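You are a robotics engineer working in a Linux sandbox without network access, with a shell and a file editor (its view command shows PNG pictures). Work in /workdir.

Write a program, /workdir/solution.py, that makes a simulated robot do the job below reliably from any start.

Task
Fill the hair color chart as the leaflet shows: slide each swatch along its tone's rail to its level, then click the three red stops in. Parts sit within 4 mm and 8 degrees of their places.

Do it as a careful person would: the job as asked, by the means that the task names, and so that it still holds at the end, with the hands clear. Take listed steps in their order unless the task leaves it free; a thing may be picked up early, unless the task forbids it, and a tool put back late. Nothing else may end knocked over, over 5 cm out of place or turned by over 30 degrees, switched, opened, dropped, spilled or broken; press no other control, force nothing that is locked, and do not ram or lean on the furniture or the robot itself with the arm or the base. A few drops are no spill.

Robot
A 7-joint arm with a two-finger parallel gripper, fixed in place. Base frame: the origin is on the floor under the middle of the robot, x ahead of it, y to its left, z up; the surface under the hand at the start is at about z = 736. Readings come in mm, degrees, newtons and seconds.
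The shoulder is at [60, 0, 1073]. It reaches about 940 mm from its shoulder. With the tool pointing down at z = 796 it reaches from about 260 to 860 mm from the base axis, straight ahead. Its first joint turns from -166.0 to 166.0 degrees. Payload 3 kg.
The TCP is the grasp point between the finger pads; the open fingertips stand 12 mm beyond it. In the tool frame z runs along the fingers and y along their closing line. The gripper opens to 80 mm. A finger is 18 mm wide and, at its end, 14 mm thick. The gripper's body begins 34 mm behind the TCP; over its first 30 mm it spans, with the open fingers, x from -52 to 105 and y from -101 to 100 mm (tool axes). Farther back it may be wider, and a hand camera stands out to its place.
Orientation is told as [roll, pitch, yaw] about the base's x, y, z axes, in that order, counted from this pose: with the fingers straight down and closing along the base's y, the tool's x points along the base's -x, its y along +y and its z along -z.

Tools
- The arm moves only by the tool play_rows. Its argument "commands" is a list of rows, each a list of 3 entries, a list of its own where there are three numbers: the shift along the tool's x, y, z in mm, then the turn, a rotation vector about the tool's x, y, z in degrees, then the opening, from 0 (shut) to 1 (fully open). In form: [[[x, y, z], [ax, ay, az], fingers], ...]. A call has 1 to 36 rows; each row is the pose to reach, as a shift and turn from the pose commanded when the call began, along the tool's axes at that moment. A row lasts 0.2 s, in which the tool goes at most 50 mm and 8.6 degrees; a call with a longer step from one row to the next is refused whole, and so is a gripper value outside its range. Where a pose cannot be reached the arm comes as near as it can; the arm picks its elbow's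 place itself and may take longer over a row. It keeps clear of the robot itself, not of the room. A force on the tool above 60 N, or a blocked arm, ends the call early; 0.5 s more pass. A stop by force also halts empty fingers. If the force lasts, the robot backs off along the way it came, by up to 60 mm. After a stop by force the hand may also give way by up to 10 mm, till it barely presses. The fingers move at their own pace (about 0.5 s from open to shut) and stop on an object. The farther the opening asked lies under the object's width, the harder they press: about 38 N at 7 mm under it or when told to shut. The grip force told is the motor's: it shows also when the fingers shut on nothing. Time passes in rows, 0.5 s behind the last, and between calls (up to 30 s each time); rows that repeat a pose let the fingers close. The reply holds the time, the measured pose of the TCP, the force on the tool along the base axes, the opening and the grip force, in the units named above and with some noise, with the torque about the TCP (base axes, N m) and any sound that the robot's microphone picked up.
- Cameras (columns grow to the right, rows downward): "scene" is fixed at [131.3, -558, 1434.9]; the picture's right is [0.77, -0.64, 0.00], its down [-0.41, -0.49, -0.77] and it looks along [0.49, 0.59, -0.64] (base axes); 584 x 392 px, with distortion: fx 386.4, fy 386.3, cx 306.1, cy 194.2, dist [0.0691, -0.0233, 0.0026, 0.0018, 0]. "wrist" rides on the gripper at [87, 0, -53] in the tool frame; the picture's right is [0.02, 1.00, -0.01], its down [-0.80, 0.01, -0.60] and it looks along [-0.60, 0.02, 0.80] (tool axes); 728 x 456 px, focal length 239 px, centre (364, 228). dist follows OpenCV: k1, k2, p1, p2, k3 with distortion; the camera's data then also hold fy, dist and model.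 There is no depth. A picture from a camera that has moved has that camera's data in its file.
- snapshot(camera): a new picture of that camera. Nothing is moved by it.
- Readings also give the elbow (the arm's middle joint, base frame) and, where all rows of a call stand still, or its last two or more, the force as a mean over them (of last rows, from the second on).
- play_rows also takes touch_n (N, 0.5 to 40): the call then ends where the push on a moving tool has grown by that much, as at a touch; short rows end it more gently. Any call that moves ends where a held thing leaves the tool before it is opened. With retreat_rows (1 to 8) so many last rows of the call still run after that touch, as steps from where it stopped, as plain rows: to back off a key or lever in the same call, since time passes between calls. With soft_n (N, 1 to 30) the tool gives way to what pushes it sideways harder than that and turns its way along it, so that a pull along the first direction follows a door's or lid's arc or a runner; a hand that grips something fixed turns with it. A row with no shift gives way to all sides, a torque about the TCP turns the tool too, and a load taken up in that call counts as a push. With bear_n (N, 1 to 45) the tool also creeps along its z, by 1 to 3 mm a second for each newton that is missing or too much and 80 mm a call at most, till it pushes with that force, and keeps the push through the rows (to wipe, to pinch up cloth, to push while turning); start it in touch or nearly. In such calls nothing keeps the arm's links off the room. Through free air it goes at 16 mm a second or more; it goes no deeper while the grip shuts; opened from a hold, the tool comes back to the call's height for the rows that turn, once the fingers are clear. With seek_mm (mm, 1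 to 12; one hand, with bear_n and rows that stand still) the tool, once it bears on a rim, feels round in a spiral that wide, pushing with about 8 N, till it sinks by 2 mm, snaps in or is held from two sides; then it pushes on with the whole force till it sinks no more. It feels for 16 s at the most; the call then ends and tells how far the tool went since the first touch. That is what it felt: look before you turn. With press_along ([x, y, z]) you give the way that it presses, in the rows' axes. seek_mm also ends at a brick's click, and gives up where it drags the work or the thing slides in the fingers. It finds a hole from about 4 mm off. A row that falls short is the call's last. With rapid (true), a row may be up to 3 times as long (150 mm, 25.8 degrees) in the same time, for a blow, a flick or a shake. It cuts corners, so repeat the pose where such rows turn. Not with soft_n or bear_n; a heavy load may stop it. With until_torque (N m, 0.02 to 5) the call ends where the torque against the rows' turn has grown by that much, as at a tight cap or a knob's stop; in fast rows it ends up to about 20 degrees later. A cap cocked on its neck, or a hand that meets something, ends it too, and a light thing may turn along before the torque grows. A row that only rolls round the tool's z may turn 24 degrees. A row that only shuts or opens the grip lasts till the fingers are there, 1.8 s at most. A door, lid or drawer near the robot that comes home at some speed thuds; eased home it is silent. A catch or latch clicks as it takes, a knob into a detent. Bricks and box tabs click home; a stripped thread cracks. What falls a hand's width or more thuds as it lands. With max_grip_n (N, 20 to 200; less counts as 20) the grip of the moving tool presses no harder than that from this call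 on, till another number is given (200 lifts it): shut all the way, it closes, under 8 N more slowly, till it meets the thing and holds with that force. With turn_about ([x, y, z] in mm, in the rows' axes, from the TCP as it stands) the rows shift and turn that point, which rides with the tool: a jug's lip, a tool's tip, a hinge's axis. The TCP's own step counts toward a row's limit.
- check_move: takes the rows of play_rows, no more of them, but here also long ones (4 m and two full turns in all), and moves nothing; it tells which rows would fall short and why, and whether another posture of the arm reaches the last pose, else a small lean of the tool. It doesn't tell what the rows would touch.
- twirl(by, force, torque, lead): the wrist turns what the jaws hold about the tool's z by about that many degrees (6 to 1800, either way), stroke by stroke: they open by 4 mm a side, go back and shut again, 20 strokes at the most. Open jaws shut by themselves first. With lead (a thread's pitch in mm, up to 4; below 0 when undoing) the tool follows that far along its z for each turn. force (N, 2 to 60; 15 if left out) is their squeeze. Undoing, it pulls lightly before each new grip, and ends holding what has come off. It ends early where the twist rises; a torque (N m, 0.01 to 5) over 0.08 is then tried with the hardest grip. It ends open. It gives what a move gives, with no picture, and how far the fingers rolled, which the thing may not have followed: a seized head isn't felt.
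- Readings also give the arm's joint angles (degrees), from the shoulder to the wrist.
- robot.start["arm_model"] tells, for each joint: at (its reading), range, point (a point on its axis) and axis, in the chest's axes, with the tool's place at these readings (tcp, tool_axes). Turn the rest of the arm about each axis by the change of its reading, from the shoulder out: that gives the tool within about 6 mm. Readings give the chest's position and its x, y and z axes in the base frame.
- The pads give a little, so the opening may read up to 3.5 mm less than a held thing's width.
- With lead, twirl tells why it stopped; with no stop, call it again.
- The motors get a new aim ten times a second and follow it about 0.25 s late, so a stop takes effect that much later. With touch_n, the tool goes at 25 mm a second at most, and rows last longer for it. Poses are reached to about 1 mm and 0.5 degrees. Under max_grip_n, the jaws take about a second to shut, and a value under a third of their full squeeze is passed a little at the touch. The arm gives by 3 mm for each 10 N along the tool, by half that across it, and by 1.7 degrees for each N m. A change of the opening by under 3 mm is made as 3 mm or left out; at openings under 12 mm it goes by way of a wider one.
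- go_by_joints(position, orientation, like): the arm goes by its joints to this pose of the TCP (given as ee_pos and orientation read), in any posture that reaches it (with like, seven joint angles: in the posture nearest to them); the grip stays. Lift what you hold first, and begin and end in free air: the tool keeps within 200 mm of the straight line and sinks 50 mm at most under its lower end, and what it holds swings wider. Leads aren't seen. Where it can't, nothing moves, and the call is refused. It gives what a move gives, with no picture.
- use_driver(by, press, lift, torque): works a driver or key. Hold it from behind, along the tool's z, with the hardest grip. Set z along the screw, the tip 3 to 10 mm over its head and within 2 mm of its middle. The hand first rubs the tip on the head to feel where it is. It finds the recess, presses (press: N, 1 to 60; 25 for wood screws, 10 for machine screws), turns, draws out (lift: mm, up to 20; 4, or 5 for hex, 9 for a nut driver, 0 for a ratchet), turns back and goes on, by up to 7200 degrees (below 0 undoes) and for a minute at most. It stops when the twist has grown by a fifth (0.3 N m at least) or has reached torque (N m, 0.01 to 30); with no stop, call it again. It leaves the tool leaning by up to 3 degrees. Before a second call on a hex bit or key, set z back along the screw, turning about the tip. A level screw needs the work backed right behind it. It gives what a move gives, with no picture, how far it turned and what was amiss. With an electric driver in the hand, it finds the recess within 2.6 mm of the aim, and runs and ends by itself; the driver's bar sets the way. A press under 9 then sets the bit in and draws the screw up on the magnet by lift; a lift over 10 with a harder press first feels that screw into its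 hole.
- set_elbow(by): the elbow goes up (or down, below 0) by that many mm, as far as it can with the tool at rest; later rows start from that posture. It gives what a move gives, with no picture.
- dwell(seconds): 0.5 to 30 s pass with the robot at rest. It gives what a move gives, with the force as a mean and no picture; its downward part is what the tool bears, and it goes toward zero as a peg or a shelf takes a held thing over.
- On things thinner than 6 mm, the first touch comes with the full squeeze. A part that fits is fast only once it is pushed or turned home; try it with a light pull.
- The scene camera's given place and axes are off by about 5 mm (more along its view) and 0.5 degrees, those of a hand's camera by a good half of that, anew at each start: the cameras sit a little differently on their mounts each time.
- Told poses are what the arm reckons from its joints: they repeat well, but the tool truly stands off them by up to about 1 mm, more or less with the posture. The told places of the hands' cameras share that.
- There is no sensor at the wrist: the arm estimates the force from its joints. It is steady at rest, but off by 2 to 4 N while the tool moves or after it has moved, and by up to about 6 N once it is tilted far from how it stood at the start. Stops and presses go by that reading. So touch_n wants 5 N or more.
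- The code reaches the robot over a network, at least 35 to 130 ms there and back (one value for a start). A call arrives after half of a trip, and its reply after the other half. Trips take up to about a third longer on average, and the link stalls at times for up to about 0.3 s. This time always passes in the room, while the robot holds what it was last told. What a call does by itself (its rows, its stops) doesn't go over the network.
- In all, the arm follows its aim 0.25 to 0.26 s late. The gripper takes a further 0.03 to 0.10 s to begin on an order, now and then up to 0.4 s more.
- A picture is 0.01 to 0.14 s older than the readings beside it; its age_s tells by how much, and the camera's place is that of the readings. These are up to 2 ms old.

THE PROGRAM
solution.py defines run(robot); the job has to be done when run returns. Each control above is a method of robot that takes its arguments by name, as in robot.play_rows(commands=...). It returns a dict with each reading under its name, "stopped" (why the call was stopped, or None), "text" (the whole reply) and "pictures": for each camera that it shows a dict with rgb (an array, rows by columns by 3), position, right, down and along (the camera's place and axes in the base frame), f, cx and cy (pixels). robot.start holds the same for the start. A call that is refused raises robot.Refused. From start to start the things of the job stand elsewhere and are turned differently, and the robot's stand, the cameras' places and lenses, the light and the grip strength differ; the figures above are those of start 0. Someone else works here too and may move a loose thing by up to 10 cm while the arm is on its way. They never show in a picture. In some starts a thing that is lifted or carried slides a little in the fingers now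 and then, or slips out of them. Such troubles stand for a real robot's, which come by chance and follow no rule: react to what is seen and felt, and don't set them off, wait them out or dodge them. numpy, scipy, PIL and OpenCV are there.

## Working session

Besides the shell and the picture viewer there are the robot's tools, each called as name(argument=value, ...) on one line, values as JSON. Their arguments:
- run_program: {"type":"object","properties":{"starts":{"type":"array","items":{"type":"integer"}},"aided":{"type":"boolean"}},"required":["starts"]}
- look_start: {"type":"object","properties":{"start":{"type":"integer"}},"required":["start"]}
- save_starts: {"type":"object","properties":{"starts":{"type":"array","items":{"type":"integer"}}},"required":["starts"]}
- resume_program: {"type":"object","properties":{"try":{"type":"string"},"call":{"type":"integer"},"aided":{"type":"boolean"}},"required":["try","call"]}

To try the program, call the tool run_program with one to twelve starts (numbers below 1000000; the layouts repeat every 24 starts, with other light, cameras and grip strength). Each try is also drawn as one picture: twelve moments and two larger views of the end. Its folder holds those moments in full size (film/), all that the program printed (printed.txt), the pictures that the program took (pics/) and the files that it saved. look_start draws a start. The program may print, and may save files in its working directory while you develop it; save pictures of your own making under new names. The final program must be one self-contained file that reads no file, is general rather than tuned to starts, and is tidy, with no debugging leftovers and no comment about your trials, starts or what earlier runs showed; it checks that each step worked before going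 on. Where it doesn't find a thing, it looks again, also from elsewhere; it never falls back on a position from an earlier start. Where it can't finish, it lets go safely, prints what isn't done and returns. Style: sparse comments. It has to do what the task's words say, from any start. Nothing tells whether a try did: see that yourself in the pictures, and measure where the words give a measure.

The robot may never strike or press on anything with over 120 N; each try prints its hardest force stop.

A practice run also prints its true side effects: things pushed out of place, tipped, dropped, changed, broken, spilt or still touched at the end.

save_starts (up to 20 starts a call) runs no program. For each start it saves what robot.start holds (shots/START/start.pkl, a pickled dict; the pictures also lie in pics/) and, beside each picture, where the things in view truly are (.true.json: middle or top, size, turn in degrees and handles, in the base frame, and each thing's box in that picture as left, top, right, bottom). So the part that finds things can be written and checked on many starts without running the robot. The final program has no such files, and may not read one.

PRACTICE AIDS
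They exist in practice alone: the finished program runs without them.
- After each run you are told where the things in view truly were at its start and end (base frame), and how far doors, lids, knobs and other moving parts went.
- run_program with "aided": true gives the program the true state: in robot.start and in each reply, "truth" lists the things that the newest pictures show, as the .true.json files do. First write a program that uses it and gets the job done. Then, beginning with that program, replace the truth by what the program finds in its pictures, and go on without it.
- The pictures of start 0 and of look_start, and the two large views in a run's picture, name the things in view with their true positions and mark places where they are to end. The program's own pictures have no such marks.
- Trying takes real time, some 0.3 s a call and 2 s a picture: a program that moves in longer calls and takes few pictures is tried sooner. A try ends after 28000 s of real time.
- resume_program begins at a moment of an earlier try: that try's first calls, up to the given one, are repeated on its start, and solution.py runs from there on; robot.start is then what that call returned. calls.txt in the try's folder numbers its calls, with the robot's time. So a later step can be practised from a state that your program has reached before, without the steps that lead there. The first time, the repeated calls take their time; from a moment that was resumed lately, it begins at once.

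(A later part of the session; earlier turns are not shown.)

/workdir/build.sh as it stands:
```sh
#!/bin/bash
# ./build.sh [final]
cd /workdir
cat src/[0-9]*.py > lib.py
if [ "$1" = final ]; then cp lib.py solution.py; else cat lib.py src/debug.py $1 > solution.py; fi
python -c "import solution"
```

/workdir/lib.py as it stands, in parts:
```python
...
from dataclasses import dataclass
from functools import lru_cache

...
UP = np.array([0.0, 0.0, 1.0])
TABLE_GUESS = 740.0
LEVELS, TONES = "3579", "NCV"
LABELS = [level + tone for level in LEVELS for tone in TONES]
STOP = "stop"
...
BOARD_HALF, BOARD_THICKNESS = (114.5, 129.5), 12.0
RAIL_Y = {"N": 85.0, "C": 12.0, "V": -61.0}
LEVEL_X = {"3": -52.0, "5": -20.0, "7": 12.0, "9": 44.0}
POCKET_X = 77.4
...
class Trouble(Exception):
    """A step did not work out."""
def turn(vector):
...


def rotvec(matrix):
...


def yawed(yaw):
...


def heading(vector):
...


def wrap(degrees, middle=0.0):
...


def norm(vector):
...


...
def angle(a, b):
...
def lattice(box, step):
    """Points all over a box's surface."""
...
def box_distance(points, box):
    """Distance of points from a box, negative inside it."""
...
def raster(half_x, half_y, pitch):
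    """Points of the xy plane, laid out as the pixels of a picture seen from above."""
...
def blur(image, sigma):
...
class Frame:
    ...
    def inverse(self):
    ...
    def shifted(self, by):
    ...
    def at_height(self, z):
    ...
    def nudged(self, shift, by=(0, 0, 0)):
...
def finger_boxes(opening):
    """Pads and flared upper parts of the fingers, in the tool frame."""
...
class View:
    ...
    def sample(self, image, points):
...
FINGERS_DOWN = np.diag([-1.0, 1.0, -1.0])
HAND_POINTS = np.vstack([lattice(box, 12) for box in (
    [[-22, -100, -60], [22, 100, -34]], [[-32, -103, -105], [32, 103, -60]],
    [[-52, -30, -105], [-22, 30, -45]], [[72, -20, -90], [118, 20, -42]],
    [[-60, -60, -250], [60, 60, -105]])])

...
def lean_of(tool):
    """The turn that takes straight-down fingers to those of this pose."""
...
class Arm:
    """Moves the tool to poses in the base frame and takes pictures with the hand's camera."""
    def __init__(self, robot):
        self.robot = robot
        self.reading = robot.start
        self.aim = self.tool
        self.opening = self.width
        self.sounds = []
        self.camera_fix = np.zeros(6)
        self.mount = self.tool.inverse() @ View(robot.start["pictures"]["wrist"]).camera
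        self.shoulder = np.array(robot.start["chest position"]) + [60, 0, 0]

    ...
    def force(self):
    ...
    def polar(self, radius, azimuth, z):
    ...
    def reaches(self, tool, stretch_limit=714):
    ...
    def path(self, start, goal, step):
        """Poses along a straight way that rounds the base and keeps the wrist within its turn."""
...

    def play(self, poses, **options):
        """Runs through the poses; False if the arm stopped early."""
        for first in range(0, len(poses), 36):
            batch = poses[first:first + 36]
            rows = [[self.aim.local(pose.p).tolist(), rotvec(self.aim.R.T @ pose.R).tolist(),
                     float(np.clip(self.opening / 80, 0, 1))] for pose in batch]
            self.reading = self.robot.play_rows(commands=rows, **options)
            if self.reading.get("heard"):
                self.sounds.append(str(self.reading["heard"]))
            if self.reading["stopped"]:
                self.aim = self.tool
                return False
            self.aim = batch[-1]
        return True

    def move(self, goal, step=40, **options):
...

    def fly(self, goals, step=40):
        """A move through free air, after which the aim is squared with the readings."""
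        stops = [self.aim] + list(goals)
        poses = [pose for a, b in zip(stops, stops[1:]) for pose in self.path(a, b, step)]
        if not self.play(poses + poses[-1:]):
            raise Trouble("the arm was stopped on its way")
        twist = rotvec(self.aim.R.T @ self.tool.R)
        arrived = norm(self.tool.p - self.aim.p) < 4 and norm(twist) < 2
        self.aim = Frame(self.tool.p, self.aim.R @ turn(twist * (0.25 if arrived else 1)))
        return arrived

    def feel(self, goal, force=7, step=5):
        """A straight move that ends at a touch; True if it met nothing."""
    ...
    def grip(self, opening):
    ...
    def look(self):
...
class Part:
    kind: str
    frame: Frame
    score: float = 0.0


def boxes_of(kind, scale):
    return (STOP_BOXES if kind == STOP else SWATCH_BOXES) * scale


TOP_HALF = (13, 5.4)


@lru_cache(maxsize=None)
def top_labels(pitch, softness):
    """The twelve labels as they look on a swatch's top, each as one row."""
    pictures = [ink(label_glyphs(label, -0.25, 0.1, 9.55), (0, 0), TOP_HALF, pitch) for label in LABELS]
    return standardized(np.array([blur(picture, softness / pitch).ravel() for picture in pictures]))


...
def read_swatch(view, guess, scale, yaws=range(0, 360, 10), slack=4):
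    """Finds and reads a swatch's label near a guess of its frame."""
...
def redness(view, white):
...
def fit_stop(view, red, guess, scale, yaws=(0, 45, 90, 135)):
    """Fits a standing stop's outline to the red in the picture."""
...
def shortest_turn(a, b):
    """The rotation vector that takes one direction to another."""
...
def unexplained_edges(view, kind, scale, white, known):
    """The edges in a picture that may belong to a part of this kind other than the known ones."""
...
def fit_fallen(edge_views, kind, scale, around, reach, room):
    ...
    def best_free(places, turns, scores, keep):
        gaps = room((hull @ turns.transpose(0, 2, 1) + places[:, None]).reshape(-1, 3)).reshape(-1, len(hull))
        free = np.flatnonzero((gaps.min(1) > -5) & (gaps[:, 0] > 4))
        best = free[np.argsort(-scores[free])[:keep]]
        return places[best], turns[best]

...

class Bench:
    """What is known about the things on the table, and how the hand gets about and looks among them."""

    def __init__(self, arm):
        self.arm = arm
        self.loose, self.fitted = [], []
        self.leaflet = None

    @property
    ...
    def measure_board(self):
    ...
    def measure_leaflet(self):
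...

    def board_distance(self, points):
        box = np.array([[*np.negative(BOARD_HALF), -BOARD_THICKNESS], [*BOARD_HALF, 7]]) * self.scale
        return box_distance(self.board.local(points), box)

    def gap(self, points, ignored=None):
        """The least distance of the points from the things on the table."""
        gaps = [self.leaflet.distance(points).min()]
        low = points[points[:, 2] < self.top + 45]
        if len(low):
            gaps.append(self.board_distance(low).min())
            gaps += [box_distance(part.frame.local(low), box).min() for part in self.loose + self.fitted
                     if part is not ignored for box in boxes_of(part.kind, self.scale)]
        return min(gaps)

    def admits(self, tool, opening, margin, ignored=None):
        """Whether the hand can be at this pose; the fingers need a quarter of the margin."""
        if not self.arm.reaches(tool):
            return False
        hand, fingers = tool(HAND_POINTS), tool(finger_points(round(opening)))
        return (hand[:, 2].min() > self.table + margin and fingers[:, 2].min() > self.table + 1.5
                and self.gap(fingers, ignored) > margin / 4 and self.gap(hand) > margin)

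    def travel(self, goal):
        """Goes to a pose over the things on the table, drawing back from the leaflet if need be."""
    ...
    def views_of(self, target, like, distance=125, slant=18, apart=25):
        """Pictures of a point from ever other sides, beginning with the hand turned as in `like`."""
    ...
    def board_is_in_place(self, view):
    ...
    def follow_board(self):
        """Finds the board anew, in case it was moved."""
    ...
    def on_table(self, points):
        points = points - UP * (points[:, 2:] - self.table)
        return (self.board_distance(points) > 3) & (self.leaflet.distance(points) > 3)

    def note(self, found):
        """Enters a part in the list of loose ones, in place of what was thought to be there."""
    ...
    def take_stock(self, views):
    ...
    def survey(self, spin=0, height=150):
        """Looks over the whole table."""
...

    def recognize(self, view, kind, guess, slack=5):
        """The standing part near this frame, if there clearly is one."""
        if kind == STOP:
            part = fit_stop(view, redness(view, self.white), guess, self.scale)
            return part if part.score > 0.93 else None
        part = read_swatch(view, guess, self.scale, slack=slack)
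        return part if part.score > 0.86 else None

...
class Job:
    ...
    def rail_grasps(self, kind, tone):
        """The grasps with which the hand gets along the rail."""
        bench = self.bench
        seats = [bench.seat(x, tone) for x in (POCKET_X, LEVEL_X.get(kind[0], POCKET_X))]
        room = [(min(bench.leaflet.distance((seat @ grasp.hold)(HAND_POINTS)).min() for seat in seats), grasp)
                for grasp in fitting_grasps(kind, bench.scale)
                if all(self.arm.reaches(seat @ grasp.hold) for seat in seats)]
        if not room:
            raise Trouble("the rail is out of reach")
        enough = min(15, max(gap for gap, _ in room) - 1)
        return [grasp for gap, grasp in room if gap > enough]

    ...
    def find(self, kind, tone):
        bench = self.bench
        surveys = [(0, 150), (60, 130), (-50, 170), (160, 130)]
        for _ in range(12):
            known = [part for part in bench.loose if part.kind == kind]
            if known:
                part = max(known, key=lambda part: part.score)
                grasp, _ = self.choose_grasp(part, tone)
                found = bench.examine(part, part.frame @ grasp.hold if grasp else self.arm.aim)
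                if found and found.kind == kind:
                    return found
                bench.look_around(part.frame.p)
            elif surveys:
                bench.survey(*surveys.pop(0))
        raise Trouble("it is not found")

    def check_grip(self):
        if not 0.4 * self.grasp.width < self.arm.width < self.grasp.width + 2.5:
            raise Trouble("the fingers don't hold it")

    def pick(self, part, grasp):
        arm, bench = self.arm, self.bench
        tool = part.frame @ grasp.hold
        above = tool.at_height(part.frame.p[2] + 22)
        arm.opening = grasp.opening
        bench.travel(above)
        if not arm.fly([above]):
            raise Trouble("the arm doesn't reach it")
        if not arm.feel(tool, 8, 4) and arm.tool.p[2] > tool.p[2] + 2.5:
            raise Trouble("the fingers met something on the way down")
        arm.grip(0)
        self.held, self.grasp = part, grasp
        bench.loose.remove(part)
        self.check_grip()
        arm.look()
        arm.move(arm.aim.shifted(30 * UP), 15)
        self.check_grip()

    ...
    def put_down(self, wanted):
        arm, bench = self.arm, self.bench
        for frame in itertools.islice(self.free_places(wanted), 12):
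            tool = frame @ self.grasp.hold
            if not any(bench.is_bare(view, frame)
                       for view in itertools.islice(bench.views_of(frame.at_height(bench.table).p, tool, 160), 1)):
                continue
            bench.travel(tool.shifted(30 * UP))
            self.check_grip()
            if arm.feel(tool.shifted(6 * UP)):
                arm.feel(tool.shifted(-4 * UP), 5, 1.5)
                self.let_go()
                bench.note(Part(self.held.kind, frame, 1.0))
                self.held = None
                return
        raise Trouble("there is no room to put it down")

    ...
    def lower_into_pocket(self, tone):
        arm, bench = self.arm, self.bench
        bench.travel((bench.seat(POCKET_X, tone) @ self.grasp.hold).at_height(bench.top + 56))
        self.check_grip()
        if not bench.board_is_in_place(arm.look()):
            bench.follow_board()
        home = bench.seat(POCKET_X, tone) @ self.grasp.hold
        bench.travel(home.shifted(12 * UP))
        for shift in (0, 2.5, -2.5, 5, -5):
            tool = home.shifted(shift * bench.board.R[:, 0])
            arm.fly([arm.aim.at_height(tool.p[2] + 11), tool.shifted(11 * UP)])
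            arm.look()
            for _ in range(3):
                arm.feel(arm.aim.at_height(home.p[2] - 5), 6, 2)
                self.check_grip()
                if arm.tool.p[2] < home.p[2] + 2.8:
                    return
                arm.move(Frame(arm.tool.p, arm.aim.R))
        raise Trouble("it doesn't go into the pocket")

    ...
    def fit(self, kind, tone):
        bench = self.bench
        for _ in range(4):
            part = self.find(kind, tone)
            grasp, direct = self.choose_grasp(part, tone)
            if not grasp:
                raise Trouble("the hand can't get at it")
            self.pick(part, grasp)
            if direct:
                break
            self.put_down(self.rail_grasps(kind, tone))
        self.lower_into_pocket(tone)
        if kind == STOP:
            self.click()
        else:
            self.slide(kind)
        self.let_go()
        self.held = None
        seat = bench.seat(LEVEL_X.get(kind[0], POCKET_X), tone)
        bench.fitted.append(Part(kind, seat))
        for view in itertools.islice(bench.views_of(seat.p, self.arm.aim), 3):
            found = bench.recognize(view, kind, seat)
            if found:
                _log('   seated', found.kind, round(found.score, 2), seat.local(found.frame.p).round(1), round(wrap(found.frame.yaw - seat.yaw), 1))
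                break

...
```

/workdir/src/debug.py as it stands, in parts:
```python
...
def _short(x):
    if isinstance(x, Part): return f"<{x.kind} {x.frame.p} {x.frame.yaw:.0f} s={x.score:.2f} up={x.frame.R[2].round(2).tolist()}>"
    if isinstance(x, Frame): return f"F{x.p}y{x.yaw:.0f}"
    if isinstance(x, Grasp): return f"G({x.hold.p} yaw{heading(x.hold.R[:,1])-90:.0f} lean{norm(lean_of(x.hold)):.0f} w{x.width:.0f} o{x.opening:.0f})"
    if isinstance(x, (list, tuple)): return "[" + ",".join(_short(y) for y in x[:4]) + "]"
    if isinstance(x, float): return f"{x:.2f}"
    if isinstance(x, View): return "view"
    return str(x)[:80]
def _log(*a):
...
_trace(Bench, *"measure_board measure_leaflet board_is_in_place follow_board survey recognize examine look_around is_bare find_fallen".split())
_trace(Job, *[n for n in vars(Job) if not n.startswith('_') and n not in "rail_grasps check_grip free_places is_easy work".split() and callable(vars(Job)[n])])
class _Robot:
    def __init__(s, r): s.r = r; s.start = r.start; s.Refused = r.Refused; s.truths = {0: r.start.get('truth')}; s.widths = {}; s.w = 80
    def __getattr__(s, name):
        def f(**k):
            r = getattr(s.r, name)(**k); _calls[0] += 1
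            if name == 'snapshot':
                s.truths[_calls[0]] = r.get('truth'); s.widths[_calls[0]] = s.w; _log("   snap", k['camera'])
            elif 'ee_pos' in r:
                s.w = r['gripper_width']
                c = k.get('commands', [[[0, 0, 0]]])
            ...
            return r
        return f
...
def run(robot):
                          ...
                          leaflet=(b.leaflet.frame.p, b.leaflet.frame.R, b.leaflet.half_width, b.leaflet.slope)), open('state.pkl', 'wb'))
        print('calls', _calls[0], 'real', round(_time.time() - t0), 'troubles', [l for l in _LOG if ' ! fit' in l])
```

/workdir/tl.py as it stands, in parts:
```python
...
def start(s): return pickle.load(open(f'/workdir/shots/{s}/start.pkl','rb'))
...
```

View /workdir/v/a.png

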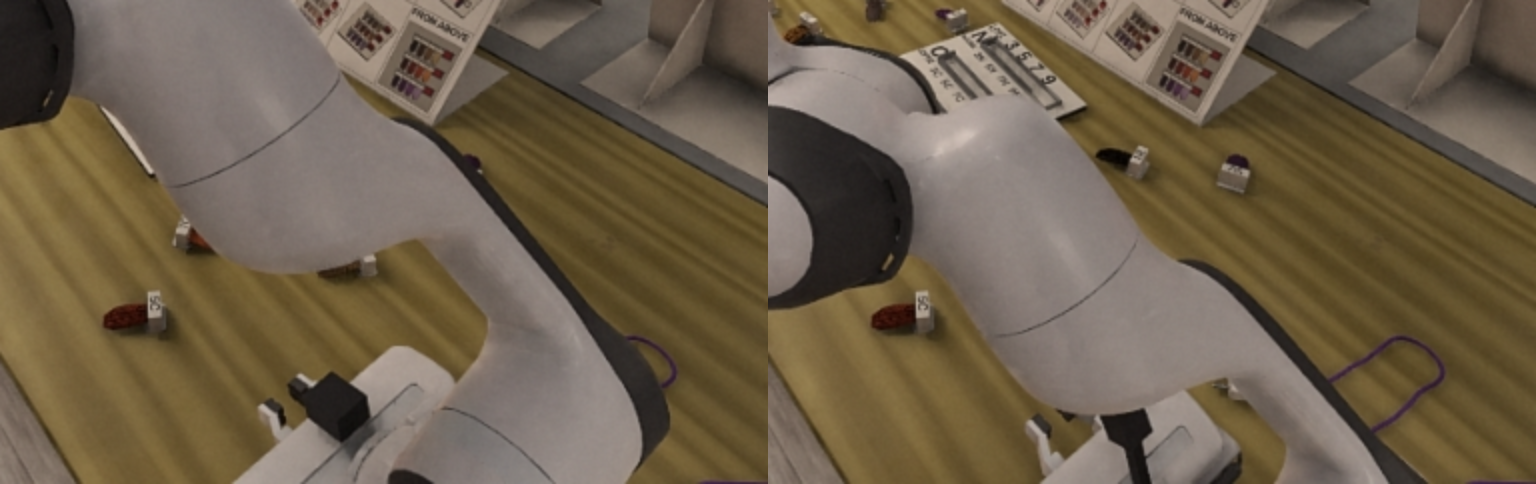

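```bash
cd /workdir && mkdir -p old && cp -r src old/src_ctx2 && python - <<'E'
import re
def sub(f,a,b,n=1):
    s=open(f).read(); assert a in s,(f,a); open(f,'w').write(s.replace(a,b,n))
A='src/30_arm.py'
sub(A,'''[[72, -20, -90], [118, 20, -42]],
    [[-60''','''[[65, -20, -90], [97, 20, -47]],
    [[97, -20, -90], [110, 20, -58]], [[-60''')
sub(A,'''        self.sounds = []
''','''        self.sounds = []
        self.passed = self.aim.p
''')
sub(A,'''    def play(self, poses, **options):
        """Runs through the poses; False if the arm stopped early."""
        for first in range(0, len(poses), 36):
            batch = poses[first:first + 36]
            rows = [[self.aim.local(pose.p).tolist(), rotvec(self.aim.R.T @ pose.R).tolist(),
                     float(np.clip(self.opening / 80, 0, 1))] for pose in batch]
            self.reading = self.robot.play_rows(commands=rows, **options)
            if self.reading.get("heard"):
                self.sounds.append(str(self.reading["heard"]))
            if self.reading["stopped"]:
                self.aim = self.tool
                return False
            self.aim = batch[-1]
        return True
''','''    def rows(self, poses):
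        return [[self.aim.local(pose.p).tolist(), rotvec(self.aim.R.T @ pose.R).tolist(),
                 float(np.clip(self.opening / 80, 0, 1))] for pose in poses]

    def can_get_to(self, goal):
        poses = self.path(self.aim, goal, 40)
        rows = self.rows(poses[::-1 - len(poses) // 36][::-1])
        return "would fall short" not in self.robot.check_move(commands=rows)

    def play(self, poses, **options):
        """Runs through the poses; False if the arm stopped early, for a cause near `passed`."""
        for first in range(0, len(poses), 36):
            batch = poses[first:first + 36]
            self.reading = self.robot.play_rows(commands=self.rows(batch), **options)
            if self.reading.get("heard"):
                self.sounds.append(str(self.reading["heard"]))
            if self.reading["stopped"]:
                way = np.array([pose.p for pose in [self.aim] + batch])
                self.passed = way[max(norm(way - self.tool.p).argmin() - 2, 0)]
                self.aim = self.tool
                return False
            self.aim = batch[-1]
            self.passed = self.aim.p
        return True
''')
sub(A,'''    def fly(self, goals, step=40):
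        """A move through free air, after which the aim is squared with the readings."""
        stops = [self.aim] + list(goals)
''','''    def fly(self, goals):
        """A move through free air, after which the aim is squared with the readings."""
        stops, step = [self.aim] + list(goals), 40 if self.opening else 20
''')
B='src/60_bench.py'
s=open(B).read(); i=s.index('class Bench:'); open(B,'w').write(s[i:])
sub(B,'''        self.leaflet = None
''','''        self.lost = {kind: [] for kind in LABELS + [STOP]}
        self.board = self.scale = self.white = self.leaflet = None
''')
sub(B,'hand[:, 2].min() > self.table + margin and','hand[:, 2].min() > self.table + 5 and')
s=open(B).read(); i=s.index('    def recognize(')
s=s[:i]+'''    def lose(self, part, *places):
        """Strikes a part off the list and remembers where to look for it."""
        if part in self.loose:
            self.loose.remove(part)
        self.lost[part.kind][:0] = places or [part.frame.p]

    def recognize(self, view, kind, guess):
        """The standing part near this frame, if there clearly is one."""
        if kind == STOP:
            part = fit_stop(view, redness(view, self.white), guess, self.scale)
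            return part if part.score > 0.93 else None
        part = read_swatch(view, guess, self.scale, slack=6)
        return part if part.score > 0.86 else None

    def examine(self, part, like):
        """Takes a close look at a standing part; gives what two pictures agree is there now."""
        sightings = []
        for view in itertools.islice(self.views_of(part.frame.p, like, apart=19), 5):
            found = self.recognize(view, part.kind, part.frame)
            for earlier in filter(None, sightings):
                if found and found.agrees(earlier, 2):
                    if not self.on_table(found.frame.p) and not self.board_is_in_place(view):
                        self.follow_board()
                    self.loose.remove(part)
                    self.note(earlier)
                    return earlier
            sightings.append(found)
            if sightings == [None] * 3:
                break
        self.lose(part)
        return None

    def look_around(self, place):
        self.arm.opening = 80
        target = np.array([*place[:2], self.top])
        self.take_stock(itertools.islice(self.views_of(target, self.arm.aim, 210), 2))

    def find_fallen(self, kind, place):
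        """Looks for a part in any posture; two sets of pictures have to agree on it."""
        known = [part for part in self.loose + self.fitted if norm((part.frame.p - place)[:2]) < 170]

        def room(points):
            return np.min([points[:, 2] - self.table, self.board_distance(points, 0),
                           *(part.distance(points, self.scale) for part in known)], 0)

        self.arm.opening = 80
        fits = []
        for distance, slant, reach in ((165, 37, 85), (145, 30, 50), (155, 45, 50)):
            around = np.array([*place[:2], self.table])
            views = itertools.islice(self.views_of(around + 25 * UP, self.arm.aim, distance, slant, 36), 4)
            edges = [unexplained_edges(view, kind, self.scale, self.white, known) for view in views]
            part = fit_fallen(edges, kind, self.scale, around, reach, room)
            if not part or part.score < 0.2:
                return
            if any(part.agrees(other, 5) for other in fits):
                if part.stands:
                    height = self.top if abs(part.frame.p[2] - self.top) < 3 else part.frame.p[2]
                    part.frame = Frame(part.frame.p, yawed(part.frame.yaw)).at_height(height)
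                self.loose.append(part)
                return
            fits.append(part)
            place = part.frame.p

    def searches(self, kind):
        """Ever wider searches for a part, beginning where it was lost."""
        lost = self.lost[kind]
        for spin, height in ((0, 150), (60, 130), (-50, 170), (160, 130)):
            for place in lost[:3]:
                ways = [partial(self.look_around, place), partial(self.find_fallen, kind, place)]
                doubtful = sum(norm(place - other) < 8 for other in lost) > 1
                yield from reversed(ways) if doubtful else ways
            yield partial(self.survey, spin, height)
            for place, side in itertools.product(lost[:1], (0, 120, 240)):
                yield partial(self.find_fallen, kind, place + yawed(spin + side) @ [90, 0, 0])

    def is_bare(self, place):
        """Whether the table shows nothing but its grain around this place."""
        place = np.array([*place[:2], self.table])
        points = place + raster(55, 55, 1.0)
        near = norm(points - place) < 50
        for view in self.views_of(place, self.arm.aim, 160):
            seen = np.log(view.sample(view.rgb, points) + 20)
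            shown = near & (cv2.erode(view.sample(view.clear, points), np.ones((15, 15))) > 0.99)
            if shown.sum() > 0.7 * near.sum():
                return abs(blur(seen, 1.2) - blur(seen, 4))[shown].max() < 0.15
        return False


'''
open(B,'w').write(s)
sub(B,'''    def board_distance(self, points):
        box = np.array([[*np.negative(BOARD_HALF), -BOARD_THICKNESS], [*BOARD_HALF, 7]]) * self.scale''','''    def board_distance(self, points, rim=7):
        box = np.array([[*np.negative(BOARD_HALF), -40], [*BOARD_HALF, rim]]) * self.scale''')
sub(B,'''            gaps += [box_distance(part.frame.local(low), box).min() for part in self.loose + self.fitted
                     if part is not ignored for box in boxes_of(part.kind, self.scale)]''','''            gaps += [part.distance(low, self.scale).min() for part in self.loose + self.fitted if part is not ignored]''')
sub(B,'''        points = points - UP * (points[:, 2:] - self.table)''','''        points = points - UP * (points[..., 2:] - self.table)''')
sub('src/10_base.py','from functools import lru_cache','from functools import lru_cache, partial')
P='src/50_parts.py'
sub(P,'''    score: float = 0.0

''','''    score: float = 0.0

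    @property
    def stands(self):
        return angle(self.frame.R[:, 2], UP) < 6

    def distance(self, points, scale):
        local = self.frame.local(points)
        return np.min([box_distance(local, box) for box in boxes_of(self.kind, scale)], 0)

    def agrees(self, other, slack):
        spins = (0, 180) if self.kind == STOP else (0,)
        twist = min(norm(rotvec(self.frame.R.T @ other.frame.R @ yawed(spin))) for spin in spins)
        return self.kind == other.kind and norm(self.frame.p - other.frame.p) < slack and twist < 3 * slack

''')
sub('src/55_fallen.py','(gaps.min(1) > -5) & (gaps[:, 0] > 4)','(gaps.min(1) > -5) & (gaps.min(1) < 9) & (gaps[:, 0] > 4)')
E
cat > src/58_grasps.py <<'E'
DOWN = (0, 0, -1)
# Ways to put a part down: its direction that points down as it is let go, the one that does
# once it is at rest, and how far that is from standing.
LANDINGS = {
    "swatch": [(DOWN, DOWN, 0), ((0, -1, -1), DOWN, 20), ((0, 1, 0.2), (0, 1, 0.2), 60),
               ((0, -0.45, 1), (0, -0.45, 1), 100), *[((x, 0, 0), (x, 0, 0), 50) for x in (-1, 1)]],
    STOP: [(DOWN, DOWN, 0), ((0, 0, 1), (0, 0, 1), 100),
           *[((x, y, 0.25), (x, y, 0.25), 50) for x, y in ((-1, 0), (1, 0), (0, -1), (0, 1))]],
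}


@dataclass
class Grasp:
    """A way to hold a part: the tool's pose in the part's frame and the part's width there."""
    hold: Frame
    width: float
    opening: float
    cost: float = 0.0
    landing: tuple = DOWN
    rest: tuple = DOWN
    lift: float = 30.0


@lru_cache(maxsize=None)
def finger_points(opening):
    return np.vstack([lattice(box, 5) for box in finger_boxes(opening)])


def surface(boxes, step):
    return np.vstack([lattice(box, step) for box in boxes])


def leaning(yaw, tilt):
    return yawed(yaw) @ turn([0, tilt, 0]) @ FINGERS_DOWN


def grasp_at(site, floor, width, yaw, tilt=0.0, room=15.0, cost=0.0):
    """The grasp at a site of a standing part whose fingertips reach down to the floor height."""
    tips = 12 * np.cos(np.radians(tilt)) + 9 * abs(np.sin(np.radians(tilt)))
    return Grasp(Frame(np.array([*site, floor + tips]), leaning(yaw, tilt)), width, width + room, cost)


def fitting_grasps(kind, scale):
    """Upright grasps across a part's thin side, with which it can be put into a rail."""
    floor = -18 * scale + 3 if kind == STOP else -13.5 * scale + 2.5
    return [grasp_at((0, 0), floor, 12.5 * scale, yaw, room=room) for room in (15, 7) for yaw in (180, 0)]


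def moving_grasps(kind, scale):
    """All grasps with which a standing part can be taken elsewhere, the plainest first."""
    thin_floor, wide_floor, length = (-15, -15, 24) if kind == STOP else (-11, -19, 31.5)
    sites = [((x, 0), thin_floor, 12.5, 0, 2 * abs(x)) for x in (0, -7, 7)]
    sites.append(((0, 0), wide_floor, length, 90, 5))
    if kind != STOP:
        sites.append(((0, -27), -23.5, 24, 90, 70))
    grasps = [grasp_at(np.multiply(site, scale), floor * scale, width * scale, yaw + side + skew, tilt,
                       room + abs(skew) / 2, cost + abs(tilt) + 1.5 * abs(skew) + 2 * (15 - room))
              for site, floor, width, yaw, cost in sites for side in (0, 180) for room in (15, 7)
              for skew in (0, -10, 10, -20, 20) for tilt in (0, -12, 12, -22, 22, -30, 32, 42, 50)]
    return sorted(grasps, key=lambda grasp: grasp.cost)


def pinch(points, rigid, slope):
    """How the pads close on points in the tool frame: the points' span, and how well they are held."""
    x, y, z = points.T
    near = (abs(x) < 11) & (z < 14)
    if not near.any() or z.min() < -30:
        return None
    low, high = y[near].min(), y[near].max()
    passed = (abs(x - slope * (14 - z) / 2) < 11 + abs(slope) * (14 - z) / 2) & (z < 14)
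    on_pads = rigid & (abs(x) < 7.5) & (z > -6) & (z < 10)
    touches = [points[on_pads & (abs(y - side) < 2), ::2] for side in (low, high)]
    firmness = min(map(len, touches))
    if firmness < 6 or high - low > 45 or np.ptp(y[passed]) > high - low + 3:
        return None
    opposed = norm(touches[0].mean(0) - touches[1].mean(0)) < 0.45 * (high - low)
    return (low, high, firmness) if opposed else None


def righting_grasps(part, scale, table):
    """Grasps for a part in any posture, first those with which it is put down nearest to standing."""
    boxes = boxes_of(part.kind, scale)
    body = part.frame(surface(boxes, 2))
    rigid = np.arange(len(body)) < len(surface(boxes[:2], 2))
    middle = body[rigid].mean(0)
    landings = LANDINGS.get(part.kind, LANDINGS["swatch"])
    directions, _, prices = map(np.array, zip(*landings))
    tilts = np.arange(-35, 76, 5)
    downs = np.array([-leaning(0, tilt)[2] for tilt in tilts])
    least_height = np.maximum((finger_points(30) @ downs.T).max(0) + 2.5, (HAND_POINTS @ downs.T).max(0) + 6)
    grasps = []
    for axis, side, tilt in itertools.product(part.frame.R.T, (0, 180), (0, -15, 15, -25, -30, -35, 30, 45)):
        crooked = abs(angle(axis, UP) - 90)
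        if crooked > 40:
            continue
        R = leaning(heading(axis) + 90 + side, tilt)
        falls = downs @ R.T @ part.frame.R
        costs = (1.3 * angle(falls[:, None], directions) + prices
                 + (0.1 * abs(tilts) + 0.12 * abs(tilt) + crooked / 2)[:, None])
        for x, z in itertools.product(range(-18, 19, 3), range(-24, 4, 3)):
            tool = Frame(middle, R).nudged([x, 0, z])
            points = tool.local(body)
            held = tool.p[2] - table > least_height[tilts == tilt][0] and pinch(points, rigid, -R[2, 0] / R[2, 2])
            if held:
                low, high, firmness = held
                allowed = np.where(((points @ downs.T).max(0) > least_height)[:, None], costs, np.inf)
                k, way = np.unravel_index(allowed.argmin(), allowed.shape)
                hold = part.frame.inverse() @ tool.nudged([0, (low + high) / 2, 0])
                grasps += [Grasp(hold, high - low, high - low + room, allowed.min() + 150 / firmness + 16 - room,
                                 tuple(falls[k]), landings[way][1], 65) for room in (16, 9)]
    return sorted((grasp for grasp in grasps if grasp.cost < np.inf), key=lambda grasp: grasp.cost)


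E
cat > src/70_job.py <<'E'
class Job:
    def __init__(self, robot):
        self.arm = Arm(robot)
        self.bench = Bench(self.arm)
        self.to_do = [(label, label[1]) for label in LABELS] + [(STOP, tone) for tone in TONES]
        self.pushes = dict.fromkeys(self.to_do, 0)
        self.misses = dict.fromkeys(self.to_do, 0)
        self.clicked = set()
        self.held = self.grasp = None
        self.last_place = self.arm.aim.p

    def rail_grasps(self, kind, tone):
        """The grasps with which the hand gets along the rail."""
        bench = self.bench
        seats = [bench.seat(x, tone) for x in (POCKET_X, LEVEL_X.get(kind[0], POCKET_X))]
        room = [(min(bench.leaflet.distance((seat @ grasp.hold)(HAND_POINTS)).min() for seat in seats), grasp)
                for grasp in fitting_grasps(kind, bench.scale)
                if all(self.arm.reaches(seat @ grasp.hold) for seat in seats)]
        if not room:
            raise Trouble("the rail is out of reach")
        enough = min(15, max(gap for gap, _ in room) - 1)
        return [grasp for gap, grasp in room if gap > enough]

    def direct_grasp(self, part, tone):
        """A grasp that takes the part from the table right into its rail."""
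        if part.stands and abs(part.frame.p[2] - self.bench.top) < 1:
            for grasp, spin in itertools.product(self.rail_grasps(part.kind, tone), spins_of(part.kind)):
                frame = part.frame.nudged([0, 0, 0], [0, 0, spin])
                tool = frame @ grasp.hold
                if self.arm.reaches(tool, 706) and self.bench.admits(tool, grasp.opening, 10, part):
                    part.frame = frame
                    return grasp
        return None

    def any_grasp(self, part):
        arm, bench = self.arm, self.bench
        grasps = (moving_grasps(part.kind, bench.scale) if part.stands
                  else righting_grasps(part, bench.scale, bench.table))
        beyond = []
        for (stretch, margin), grasp in itertools.product(((700, 14), (708, 10), (714, 8), (714, 3)), grasps):
            tool = part.frame @ grasp.hold
            if (arm.reaches(tool, stretch) and not any(np.allclose(tool.R, R) for R in beyond)
                    and bench.admits(tool, grasp.opening, margin, part)):
                if arm.can_get_to(tool):
                    return grasp
                beyond.append(tool.R)
        return None

    def find(self, kind, tone):
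        """A part of this kind as it lies now; missing ones are looked for first."""
        bench = self.bench
        needed = max(1, sum(other == kind for other, _ in self.to_do))
        searches = bench.searches(kind)
        for part in [part for part in bench.loose if part.kind == kind and not part.stands]:
            bench.lose(part)
        while True:
            known = [part for part in bench.loose if part.kind == kind]
            search = len(known) < needed and next(searches, None)
            if search:
                search()
            elif known:
                part = min(known, key=lambda part: norm(part.frame.p - self.last_place))
                if part.stands:
                    grasp = self.direct_grasp(part, tone)
                    part = bench.examine(part, part.frame @ grasp.hold if grasp else self.arm.aim)
                if part and part.kind == kind:
                    self.last_place = part.frame.p
                    return part
            else:
                return None

    def grips(self):
        return self.held is not None and 0.4 * self.grasp.width < self.arm.width < self.grasp.width + 2.5

    def check_grip(self):
        if not self.grips():
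            raise Trouble("the fingers don't hold it")
        self.last_place = self.arm.tool.p

    def take(self, part, grasp):
        arm, bench = self.arm, self.bench
        tool = part.frame @ grasp.hold
        above = tool.at_height(part.frame(surface(boxes_of(part.kind, bench.scale), 99))[:, 2].max() + 22)
        arm.opening = grasp.opening
        bench.travel(above)
        self.held, self.grasp = part, grasp
        bench.loose.remove(part)
        if not arm.fly([above]):
            raise Trouble("the arm doesn't reach it")
        if not arm.feel(tool, 8, 4) and arm.tool.p[2] > tool.p[2] + 2.5:
            raise Trouble("the fingers meet something on the way down")
        arm.grip(0)
        self.check_grip()

    def lift(self):
        self.arm.move(self.arm.aim.shifted(self.grasp.lift * UP), 15)
        self.check_grip()

    def let_go(self, frame=None):
        """Opens and lifts the hand; the part is expected at the frame, or else looked for anew."""
        arm, part, grasp = self.arm, self.held, self.grasp
        self.held = self.grasp = None
        if frame:
            self.bench.loose.append(Part(part.kind, frame))
        else:
            self.bench.lose(part, arm.passed, *[self.last_place] * int(norm(self.last_place - arm.passed) > 40))
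        self.last_place = arm.passed
        arm.grip(arm.opening or max(grasp.width, arm.width) + 9)
        arm.move(arm.aim.shifted(grasp.lift * UP), 15)

    def is_easy(self, frame, grasp):
        tool = frame @ grasp.hold
        tools = [Frame(tool.p, yawed(spin) @ tool.R) for spin in (-15, 15)]
        return (angle(tool.R[:, 2], tool.p - self.arm.shoulder) > 45
                and all(self.arm.reaches(tool, 690) and self.bench.admits(tool, grasp.opening, 15) for tool in tools))

    def free_place(self, part, grasp, wanted):
        """Where a part can be put down and taken with a wanted grasp: its frames as let go and at rest."""
        arm, bench = self.arm, self.bench
        body = surface(boxes_of(part.kind, bench.scale), 8)

        def laid(frame, down):
            R = turn(shortest_turn(frame.R @ down, -UP)) @ frame.R
            return Frame(UP * (bench.table - (body @ R[2]).min()), R)

        landing = laid(part.frame, grasp.landing)
        rest = laid(landing, grasp.rest)
        if grasp.rest != DOWN:
            wanted = righting_grasps(Part(part.kind, rest), bench.scale, bench.table)[:3]
        spots = [arm.polar(radius, arm.azimuth(bench.board.p) + side, 0)
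                 for radius in range(420, 741, 40) for side in range(-48, 49, 4)]
        for spot in sorted(spots, key=lambda spot: norm(spot - part.frame.p)):
            if bench.gap(spot[None] + bench.top * UP) < 45:
                continue
            for spin in sorted(range(-180, 180, 20), key=abs):
                first, last = [Frame(spot, yawed(spin)) @ frame for frame in (landing, rest)]
                if (bench.gap(last(body)) > 35 and self.is_easy(first, grasp)
                        and any(self.is_easy(last, other) for other in wanted) and arm.can_get_to(first @ grasp.hold)):
                    if bench.is_bare(last(body).mean(0)):
                        return first, last
                    break
        raise Trouble("there is no room to put it down")

    def put_down(self, frame):
        """Lowers the held part to this frame; True if it meets the ground."""
        arm = self.arm
        tool = frame @ self.grasp.hold
        self.bench.travel(tool.shifted(self.grasp.lift * UP))
        arm.fly([tool.shifted(18 * UP)])
        self.check_grip()
        return not arm.feel(tool.shifted(-8 * UP), 6, 2)

    def move_aside(self, part, grasp, wanted):
        landing, rest = self.free_place(part, grasp, wanted)
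        self.take(part, grasp)
        self.lift()
        if not self.put_down(landing):
            raise Trouble("there is no table under it")
        self.let_go(rest if part.stands else None)

    def clear_around(self, part):
        bench = self.bench
        for other in sorted(bench.loose, key=lambda other: norm(other.frame.p - part.frame.p))[1:]:
            if other.stands and other in bench.loose and norm(other.frame.p - part.frame.p) < 130:
                other = bench.examine(other, self.arm.aim)
                grasp = other and self.any_grasp(other)
                if grasp:
                    return self.move_aside(other, grasp, [grasp])
        raise Trouble("the hand can't get at it")

    def lower_into_pocket(self, tone):
        arm, bench = self.arm, self.bench
        task = self.held.kind, tone
        bench.travel((bench.seat(POCKET_X, tone) @ self.grasp.hold).at_height(bench.top + 56))
        self.check_grip()
        if not bench.board_is_in_place(arm.look()):
            bench.follow_board()
        home = bench.seat(POCKET_X + (0, 0, 1.5, -1.5)[self.misses[task] % 4], tone) @ self.grasp.hold
        arm.sounds.clear()
        bench.travel(home.shifted(30 * UP))
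        arm.fly([home.shifted(29 * UP)])
        arm.feel(arm.aim.at_height(home.p[2] + 11), 8)
        for _ in range(3):
            self.check_grip()
            arm.feel(arm.aim.at_height(home.p[2] - 5), 6, 2)
            if arm.tool.p[2] < home.p[2] + 2.8:
                return self.check_grip()
            arm.move(Frame(arm.tool.p, arm.aim.R))
        self.misses[task] += 1
        raise Trouble("it doesn't go into the pocket")

    def slide(self, seat):
        arm, along = self.arm, seat.R[:, 0]
        arm.move(arm.aim.at_height(arm.tool.p[2] + 0.3))
        end = (seat.shifted(-1.5 * along) @ self.grasp.hold).at_height(arm.aim.p[2])
        length = (arm.aim.p - end.p) @ along
        stages = [(arm.aim.shifted(-8 * along), 1.5), (end.shifted(5 * along), 5)] if length > 15 else []
        for goal, step in stages + [(end, 1.5)]:
            if not arm.feel(goal, 8, step):
                break
        arm.move(Frame(arm.tool.p, arm.aim.R))
        return seat.shifted(along * ((arm.tool.p - seat.p) @ along))

    def click(self, tone):
        arm = self.arm
        rest = arm.force
        while not arm.sounds and arm.force[2] < 50 and arm.tool.p[2] - arm.aim.p[2] < 32:
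            sideways = (arm.force - rest) * [1, 1, 0]
            if not arm.move(arm.aim.shifted(sideways / 6 - 2.5 * UP)):
                break
        arm.move(Frame(arm.tool.p, arm.aim.R), 5)
        if "snap" in " ".join(arm.sounds):
            self.clicked.add(tone)

    def push_home(self, tone):
        kind = self.held.kind
        seat = self.bench.seat(LEVEL_X.get(kind[0], POCKET_X), tone)
        self.pushes[kind, tone] += 1
        if kind == STOP:
            self.click(tone)
        else:
            seat = self.slide(seat)
        self.let_go(seat)

    def place_in_rail(self, part, tone):
        """How far along the rail a part stands, if it stands in it."""
        seat = self.bench.seat(0, tone)
        x, y, z = seat.local(part.frame.p) / self.bench.scale
        square = min(abs(wrap(part.frame.yaw + spin - seat.yaw)) for spin in spins_of(part.kind)) < 7
        lowest = POCKET_X - 3 if part.kind == STOP else LEVEL_X["3"] - 6
        return x if part.stands and square and abs(y) < 4 and abs(z) < 3.3 and lowest < x < POCKET_X + 3 else None

    def is_home(self, part, tone):
        x = self.place_in_rail(part, tone)
        if x is None:
            return False
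        pushed_again = self.pushes[part.kind, tone] > 1
        if part.kind == STOP:
            return tone in self.clicked or pushed_again
        return -2.8 < x - LEVEL_X[part.kind[0]] < (2.8 if pushed_again else 1.5)

    def advance(self, part, tone):
        """Takes a part one step nearer to its place."""
        wanted = self.rail_grasps(part.kind, tone)
        x = self.place_in_rail(part, tone)
        if x is not None:
            part.frame = self.bench.seat(x, tone)
            self.arm.sounds.clear()
            self.take(part, wanted[0])
            return self.push_home(tone)
        grasp = self.direct_grasp(part, tone)
        if grasp:
            self.take(part, grasp)
            self.lift()
            self.lower_into_pocket(tone)
            return self.push_home(tone)
        grasp = self.any_grasp(part)
        return self.move_aside(part, grasp, wanted) if grasp else self.clear_around(part)

    def recover(self):
        """Frees the hand: what it still holds goes back to where it was taken from."""
        if self.grips() and not self.arm.opening:
            with suppress(Trouble):
                self.put_down(self.held.frame)
                self.let_go(self.held.frame)
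        if self.held:
            self.let_go()

    def fit(self, kind, tone):
        bench = self.bench
        reason = "it doesn't get to its place"
        for _ in range(20):
            misses = self.misses[kind, tone]
            try:
                part = self.find(kind, tone)
                if not part:
                    reason = "it is not found"
                    break
                if self.is_home(part, tone):
                    bench.loose.remove(part)
                    bench.fitted.append(part)
                    return
                self.advance(part, tone)
            except Trouble as trouble:
                reason = str(trouble)
                self.recover()
            if kind == STOP and self.misses[kind, tone] > misses:
                self.refit(LEVELS[-1] + tone)
        raise Trouble(reason)

    def refit(self, label):
        """Makes sure that a swatch is still in its place."""
        part = next(part for part in self.bench.fitted if part.kind == label)
        self.bench.fitted.remove(part)
        self.bench.loose.append(part)
        self.fit(label, label[1])

    def work(self):
        self.bench.measure_board()
        self.bench.measure_leaflet()
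        self.bench.survey()
        while self.to_do:
            self.fit(*self.to_do[0])
            self.to_do.pop(0)

    def withdraw(self):
        arm = self.arm
        self.recover()
        raised = arm.aim.at_height(max(arm.aim.p[2], TABLE_GUESS + 120))
        azimuth = arm.azimuth(raised.p)
        arm.fly([raised, Frame(arm.polar(420, azimuth, TABLE_GUESS + 240), raised.R)])


def run(robot):
    job = Job(robot)
    try:
        job.work()
    except (Trouble, robot.Refused) as trouble:
        names = [f"the stop of rail {tone}" if kind == STOP else f"swatch {kind}" for kind, tone in job.to_do]
        print(f"Not fitted: {', '.join(names)}. Gave up at {names[0]}: {trouble}.")
    else:
        print("The chart is filled and its three stops are in.")
    with suppress(Trouble):
        job.withdraw()
E
python - <<'E'
def sub(f,a,b,n=1):
    s=open(f).read(); assert a in s,(f,a); open(f,'w').write(s.replace(a,b,n))
P='/workdir/src/50_parts.py'
sub(P,'''        spins = (0, 180) if self.kind == STOP else (0,)
        twist = min(norm(rotvec(self.frame.R.T @ other.frame.R @ yawed(spin))) for spin in spins)''','''        twist = min(norm(rotvec(self.frame.R.T @ other.frame.R @ yawed(spin))) for spin in spins_of(self.kind))''')
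sub(P,'''TOP_HALF =''','''def spins_of(kind):
    """The turns that leave a standing part as it is."""
    return (0, 180) if kind == STOP else (0,)


TOP_HALF =''')
D='/workdir/src/debug.py'
sub(D,'rail_grasps check_grip free_places is_easy work','rail_grasps check_grip grips is_easy work direct_grasp is_home')
sub(D,"w{x.width:.0f} o{x.opening:.0f})","w{x.width:.0f} o{x.opening:.0f} c{x.cost:.0f} land{np.round(x.landing,2).tolist() if x.landing!=DOWN else ''} rest{x.rest if x.landing!=DOWN else ''})")
sub(D,"""[l for l in _LOG if ' ! fit' in l])""","""[l.strip().replace('! advance ','') for l in _LOG if ' ! advance' in l or ' ! find' in l], {k: sum(f'> {k}' in l for l in _LOG) for k in 'advance move_aside survey look_around find_fallen follow_board clear_around'.split()})""")
sub(D,"""            elif 'ee_pos' in r:""","""            elif name == 'check_move': _log('   check', r['text'][:90].replace('\\n', ' '))
            elif 'ee_pos' in r:""")
sub(D,"class _Robot:","""_ff = fit_fallen
def fit_fallen(*a):
    r = _ff(*a); _log('  fit_fallen', len(a[0]), _short(r)); return r
class _Robot:""")
E
./build.sh && cat > t9.py <<'E'
from lib import *
import time
np.set_printoptions(precision=2,suppress=True,linewidth=170)
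for s in (0.92,1.08):
  for kind,downs in (('3N',[(1,0,0),(0,-.45,1),(0,1,.2),(0,-.4,-1),(.4,0,-1),(.5,.5,-1),(1,-.3,.4)]),(STOP,[(1,0,.22),(0,1,.28),(0,0,1),(.6,.6,1)])):
    for d in downs:
        R=turn(shortest_turn(np.array(d,float),-UP)); body=surface(boxes_of(kind,s),8)
        p=Part(kind,Frame(UP*-(body@R[2]).min(),R)); t0=time.time()
        G=righting_grasps(p,s,0)
        if not G: print(kind,d,'none'); continue
        g=G[0]; T=p.frame@g.hold
        print(s,kind,d,len(G),f'{time.time()-t0:.1f}s cost {g.cost:.0f} w {g.width:.0f} pick lean {norm(lean_of(T)):.0f} z {T.p[2]:.0f} hold',g.hold.p,'put lean %.0f'%angle(g.hold.R[:,2],np.array(g.landing)),'rest',g.rest,'resid %.0f'%angle(np.array(g.landing),np.array(g.rest)))
E
OMP_NUM_THREADS=1 python t9.py
```

```text
0.92 3N (1, 0, 0) 2142 0.4s cost 16 w 12 pick lean 30 z 20 hold [-5.49  0.    5.54] put lean 60 rest (0, 0, -1) resid 0
0.92 3N (0, -0.45, 1) 2546 0.5s cost 35 w 29 pick lean 35 z 28 hold [  0.     9.27 -16.98] put lean 75 rest (0, 0, -1) resid 46
0.92 3N (0, 1, 0.2) 302 0.2s cost 37 w 29 pick lean 30 z 18 hold [  0.   -13.21   2.19] put lean 60 rest (0, 0, -1) resid 11
0.92 3N (0, -0.4, -1) 2900 0.6s cost 6 w 29 pick lean 0 z 33 hold [ 0.    0.56 -5.48] put lean 20 rest (0, 0, -1) resid 2
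0.92 3N (0.4, 0, -1) 1266 0.3s cost 8 w 12 pick lean 15 z 33 hold [-8.09  0.    2.21] put lean 5 rest (0, 0, -1) resid 2
0.92 3N (0.5, 0.5, -1) 210 0.3s cost 55 w 38 pick lean 25 z 23 hold [-1.57 -0.08 -9.11] put lean 0 rest (0, 0, -1) resid 22
0.92 3N (1, -0.3, 0.4) 230 0.3s cost 61 w 15 pick lean 30 z 35 hold [-18.63   1.54   2.9 ] put lean 65 rest (0, 0, -1) resid 17
0.92 stop (1, 0, 0.22) 2784 0.3s cost 27 w 11 pick lean 35 z 26 hold [-15.93   0.     1.7 ] put lean 60 rest (0, 0, -1) resid 7
0.92 stop (0, 1, 0.28) 1382 0.2s cost 45 w 22 pick lean 25 z 18 hold [  0.   -12.85  -0.4 ] put lean 60 rest (0, 0, -1) resid 21
0.92 stop (0, 0, 1) 4232 0.4s cost 62 w 20 pick lean 25 z 22 hold [ -6.52   0.   -21.56] put lean 50 rest (1, 0, 0.25) resid 1
0.92 stop (0.6, 0.6, 1) 282 0.2s cost 108 w 36 pick lean 45 z 19 hold [  0.99  -3.9  -12.93] put lean 0 rest (0, 1, 0.25) resid 19
1.08 3N (1, 0, 0) 2386 0.5s cost 13 w 14 pick lean 35 z 25 hold [-7.86  0.    2.63] put lean 55 rest (0, 0, -1) resid 0
1.08 3N (0, -0.45, 1) 3136 0.7s cost 34 w 34 pick lean 35 z 31 hold [  0.     1.04 -21.63] put lean 75 rest (0, 0, -1) resid 46
1.08 3N (0, 1, 0.2) 174 0.2s cost 44 w 34 pick lean 45 z 19 hold [  0.   -12.48   1.62] put lean 35 rest (0, 0, -1) resid 21
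1.08 3N (0, -0.4, -1) 3450 0.7s cost 6 w 34 pick lean 0 z 40 hold [ 0.    1.67 -5.27] put lean 20 rest (0, 0, -1) resid 2
1.08 3N (0.4, 0, -1) 1348 0.4s cost 8 w 14 pick lean 0 z 31 hold [8.36 0.   1.98] put lean 20 rest (0, 0, -1) resid 2
1.08 3N (0.5, 0.5, -1) 196 0.3s cost 54 w 45 pick lean 25 z 25 hold [ -0.95   2.85 -11.46] put lean 0 rest (0, 0, -1) resid 22
1.08 3N (1, -0.3, 0.4) 118 0.4s cost 56 w 18 pick lean 35 z 33 hold [-13.43   0.54   4.11] put lean 65 rest (0, 0, -1) resid 12
1.08 stop (1, 0, 0.22) 3632 0.5s cost 24 w 13 pick lean 35 z 24 hold [-12.01   0.     0.46] put lean 60 rest (0, 0, -1) resid 7
1.08 stop (0, 1, 0.28) 1680 0.3s cost 40 w 26 pick lean 30 z 21 hold [  0.   -14.46  -1.45] put lean 60 rest (0, 0, -1) resid 16
1.08 stop (0, 0, 1) 5464 0.5s cost 61 w 24 pick lean 15 z 27 hold [-11.8  -0.  -26.8] put lean 60 rest (1, 0, 0.25) resid 1
1.08 stop (0.6, 0.6, 1) 188 0.3s cost 110 w 42 pick lean 0 z 22 hold [  1.05  -2.85 -16.46] put lean 45 rest (0, 1, 0.25) resid 19
```

```bash
cd /workdir && ls runs/014_start0
python - <<'E'
D='/workdir/src/debug.py'
s=open(D).read()
s+='''        if r.start.get('truth'):
            T = robot.snapshot(camera='scene')['truth']; B = Frame(np.array(T[0]['centre']), b.board.R); out = []
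            for t in T[1:]:
                if 'swatch' in t['name'] or 'stop' in t['name']:
                    q = B.local(np.array(t['centre'])); sw = 'swatch' in t['name']
                    d = min((q - np.array([x, y - 21.5 * sw, 13]) * b.scale for x in (LEVEL_X.values() if sw else [POCKET_X]) for y in RAIL_Y.values()), key=norm)
                    out.append(f"{d[0]:.0f}" + ('' if norm(d[1:]) < 2.2 else f"({d[1]:.0f},{d[2]:.0f})"))
            print('dx', ' '.join(out))
'''
open(D,'w').write(s)
E
./build.sh
```

```text
calls.txt
film
film.png
pics
printed.txt
solution.py
```

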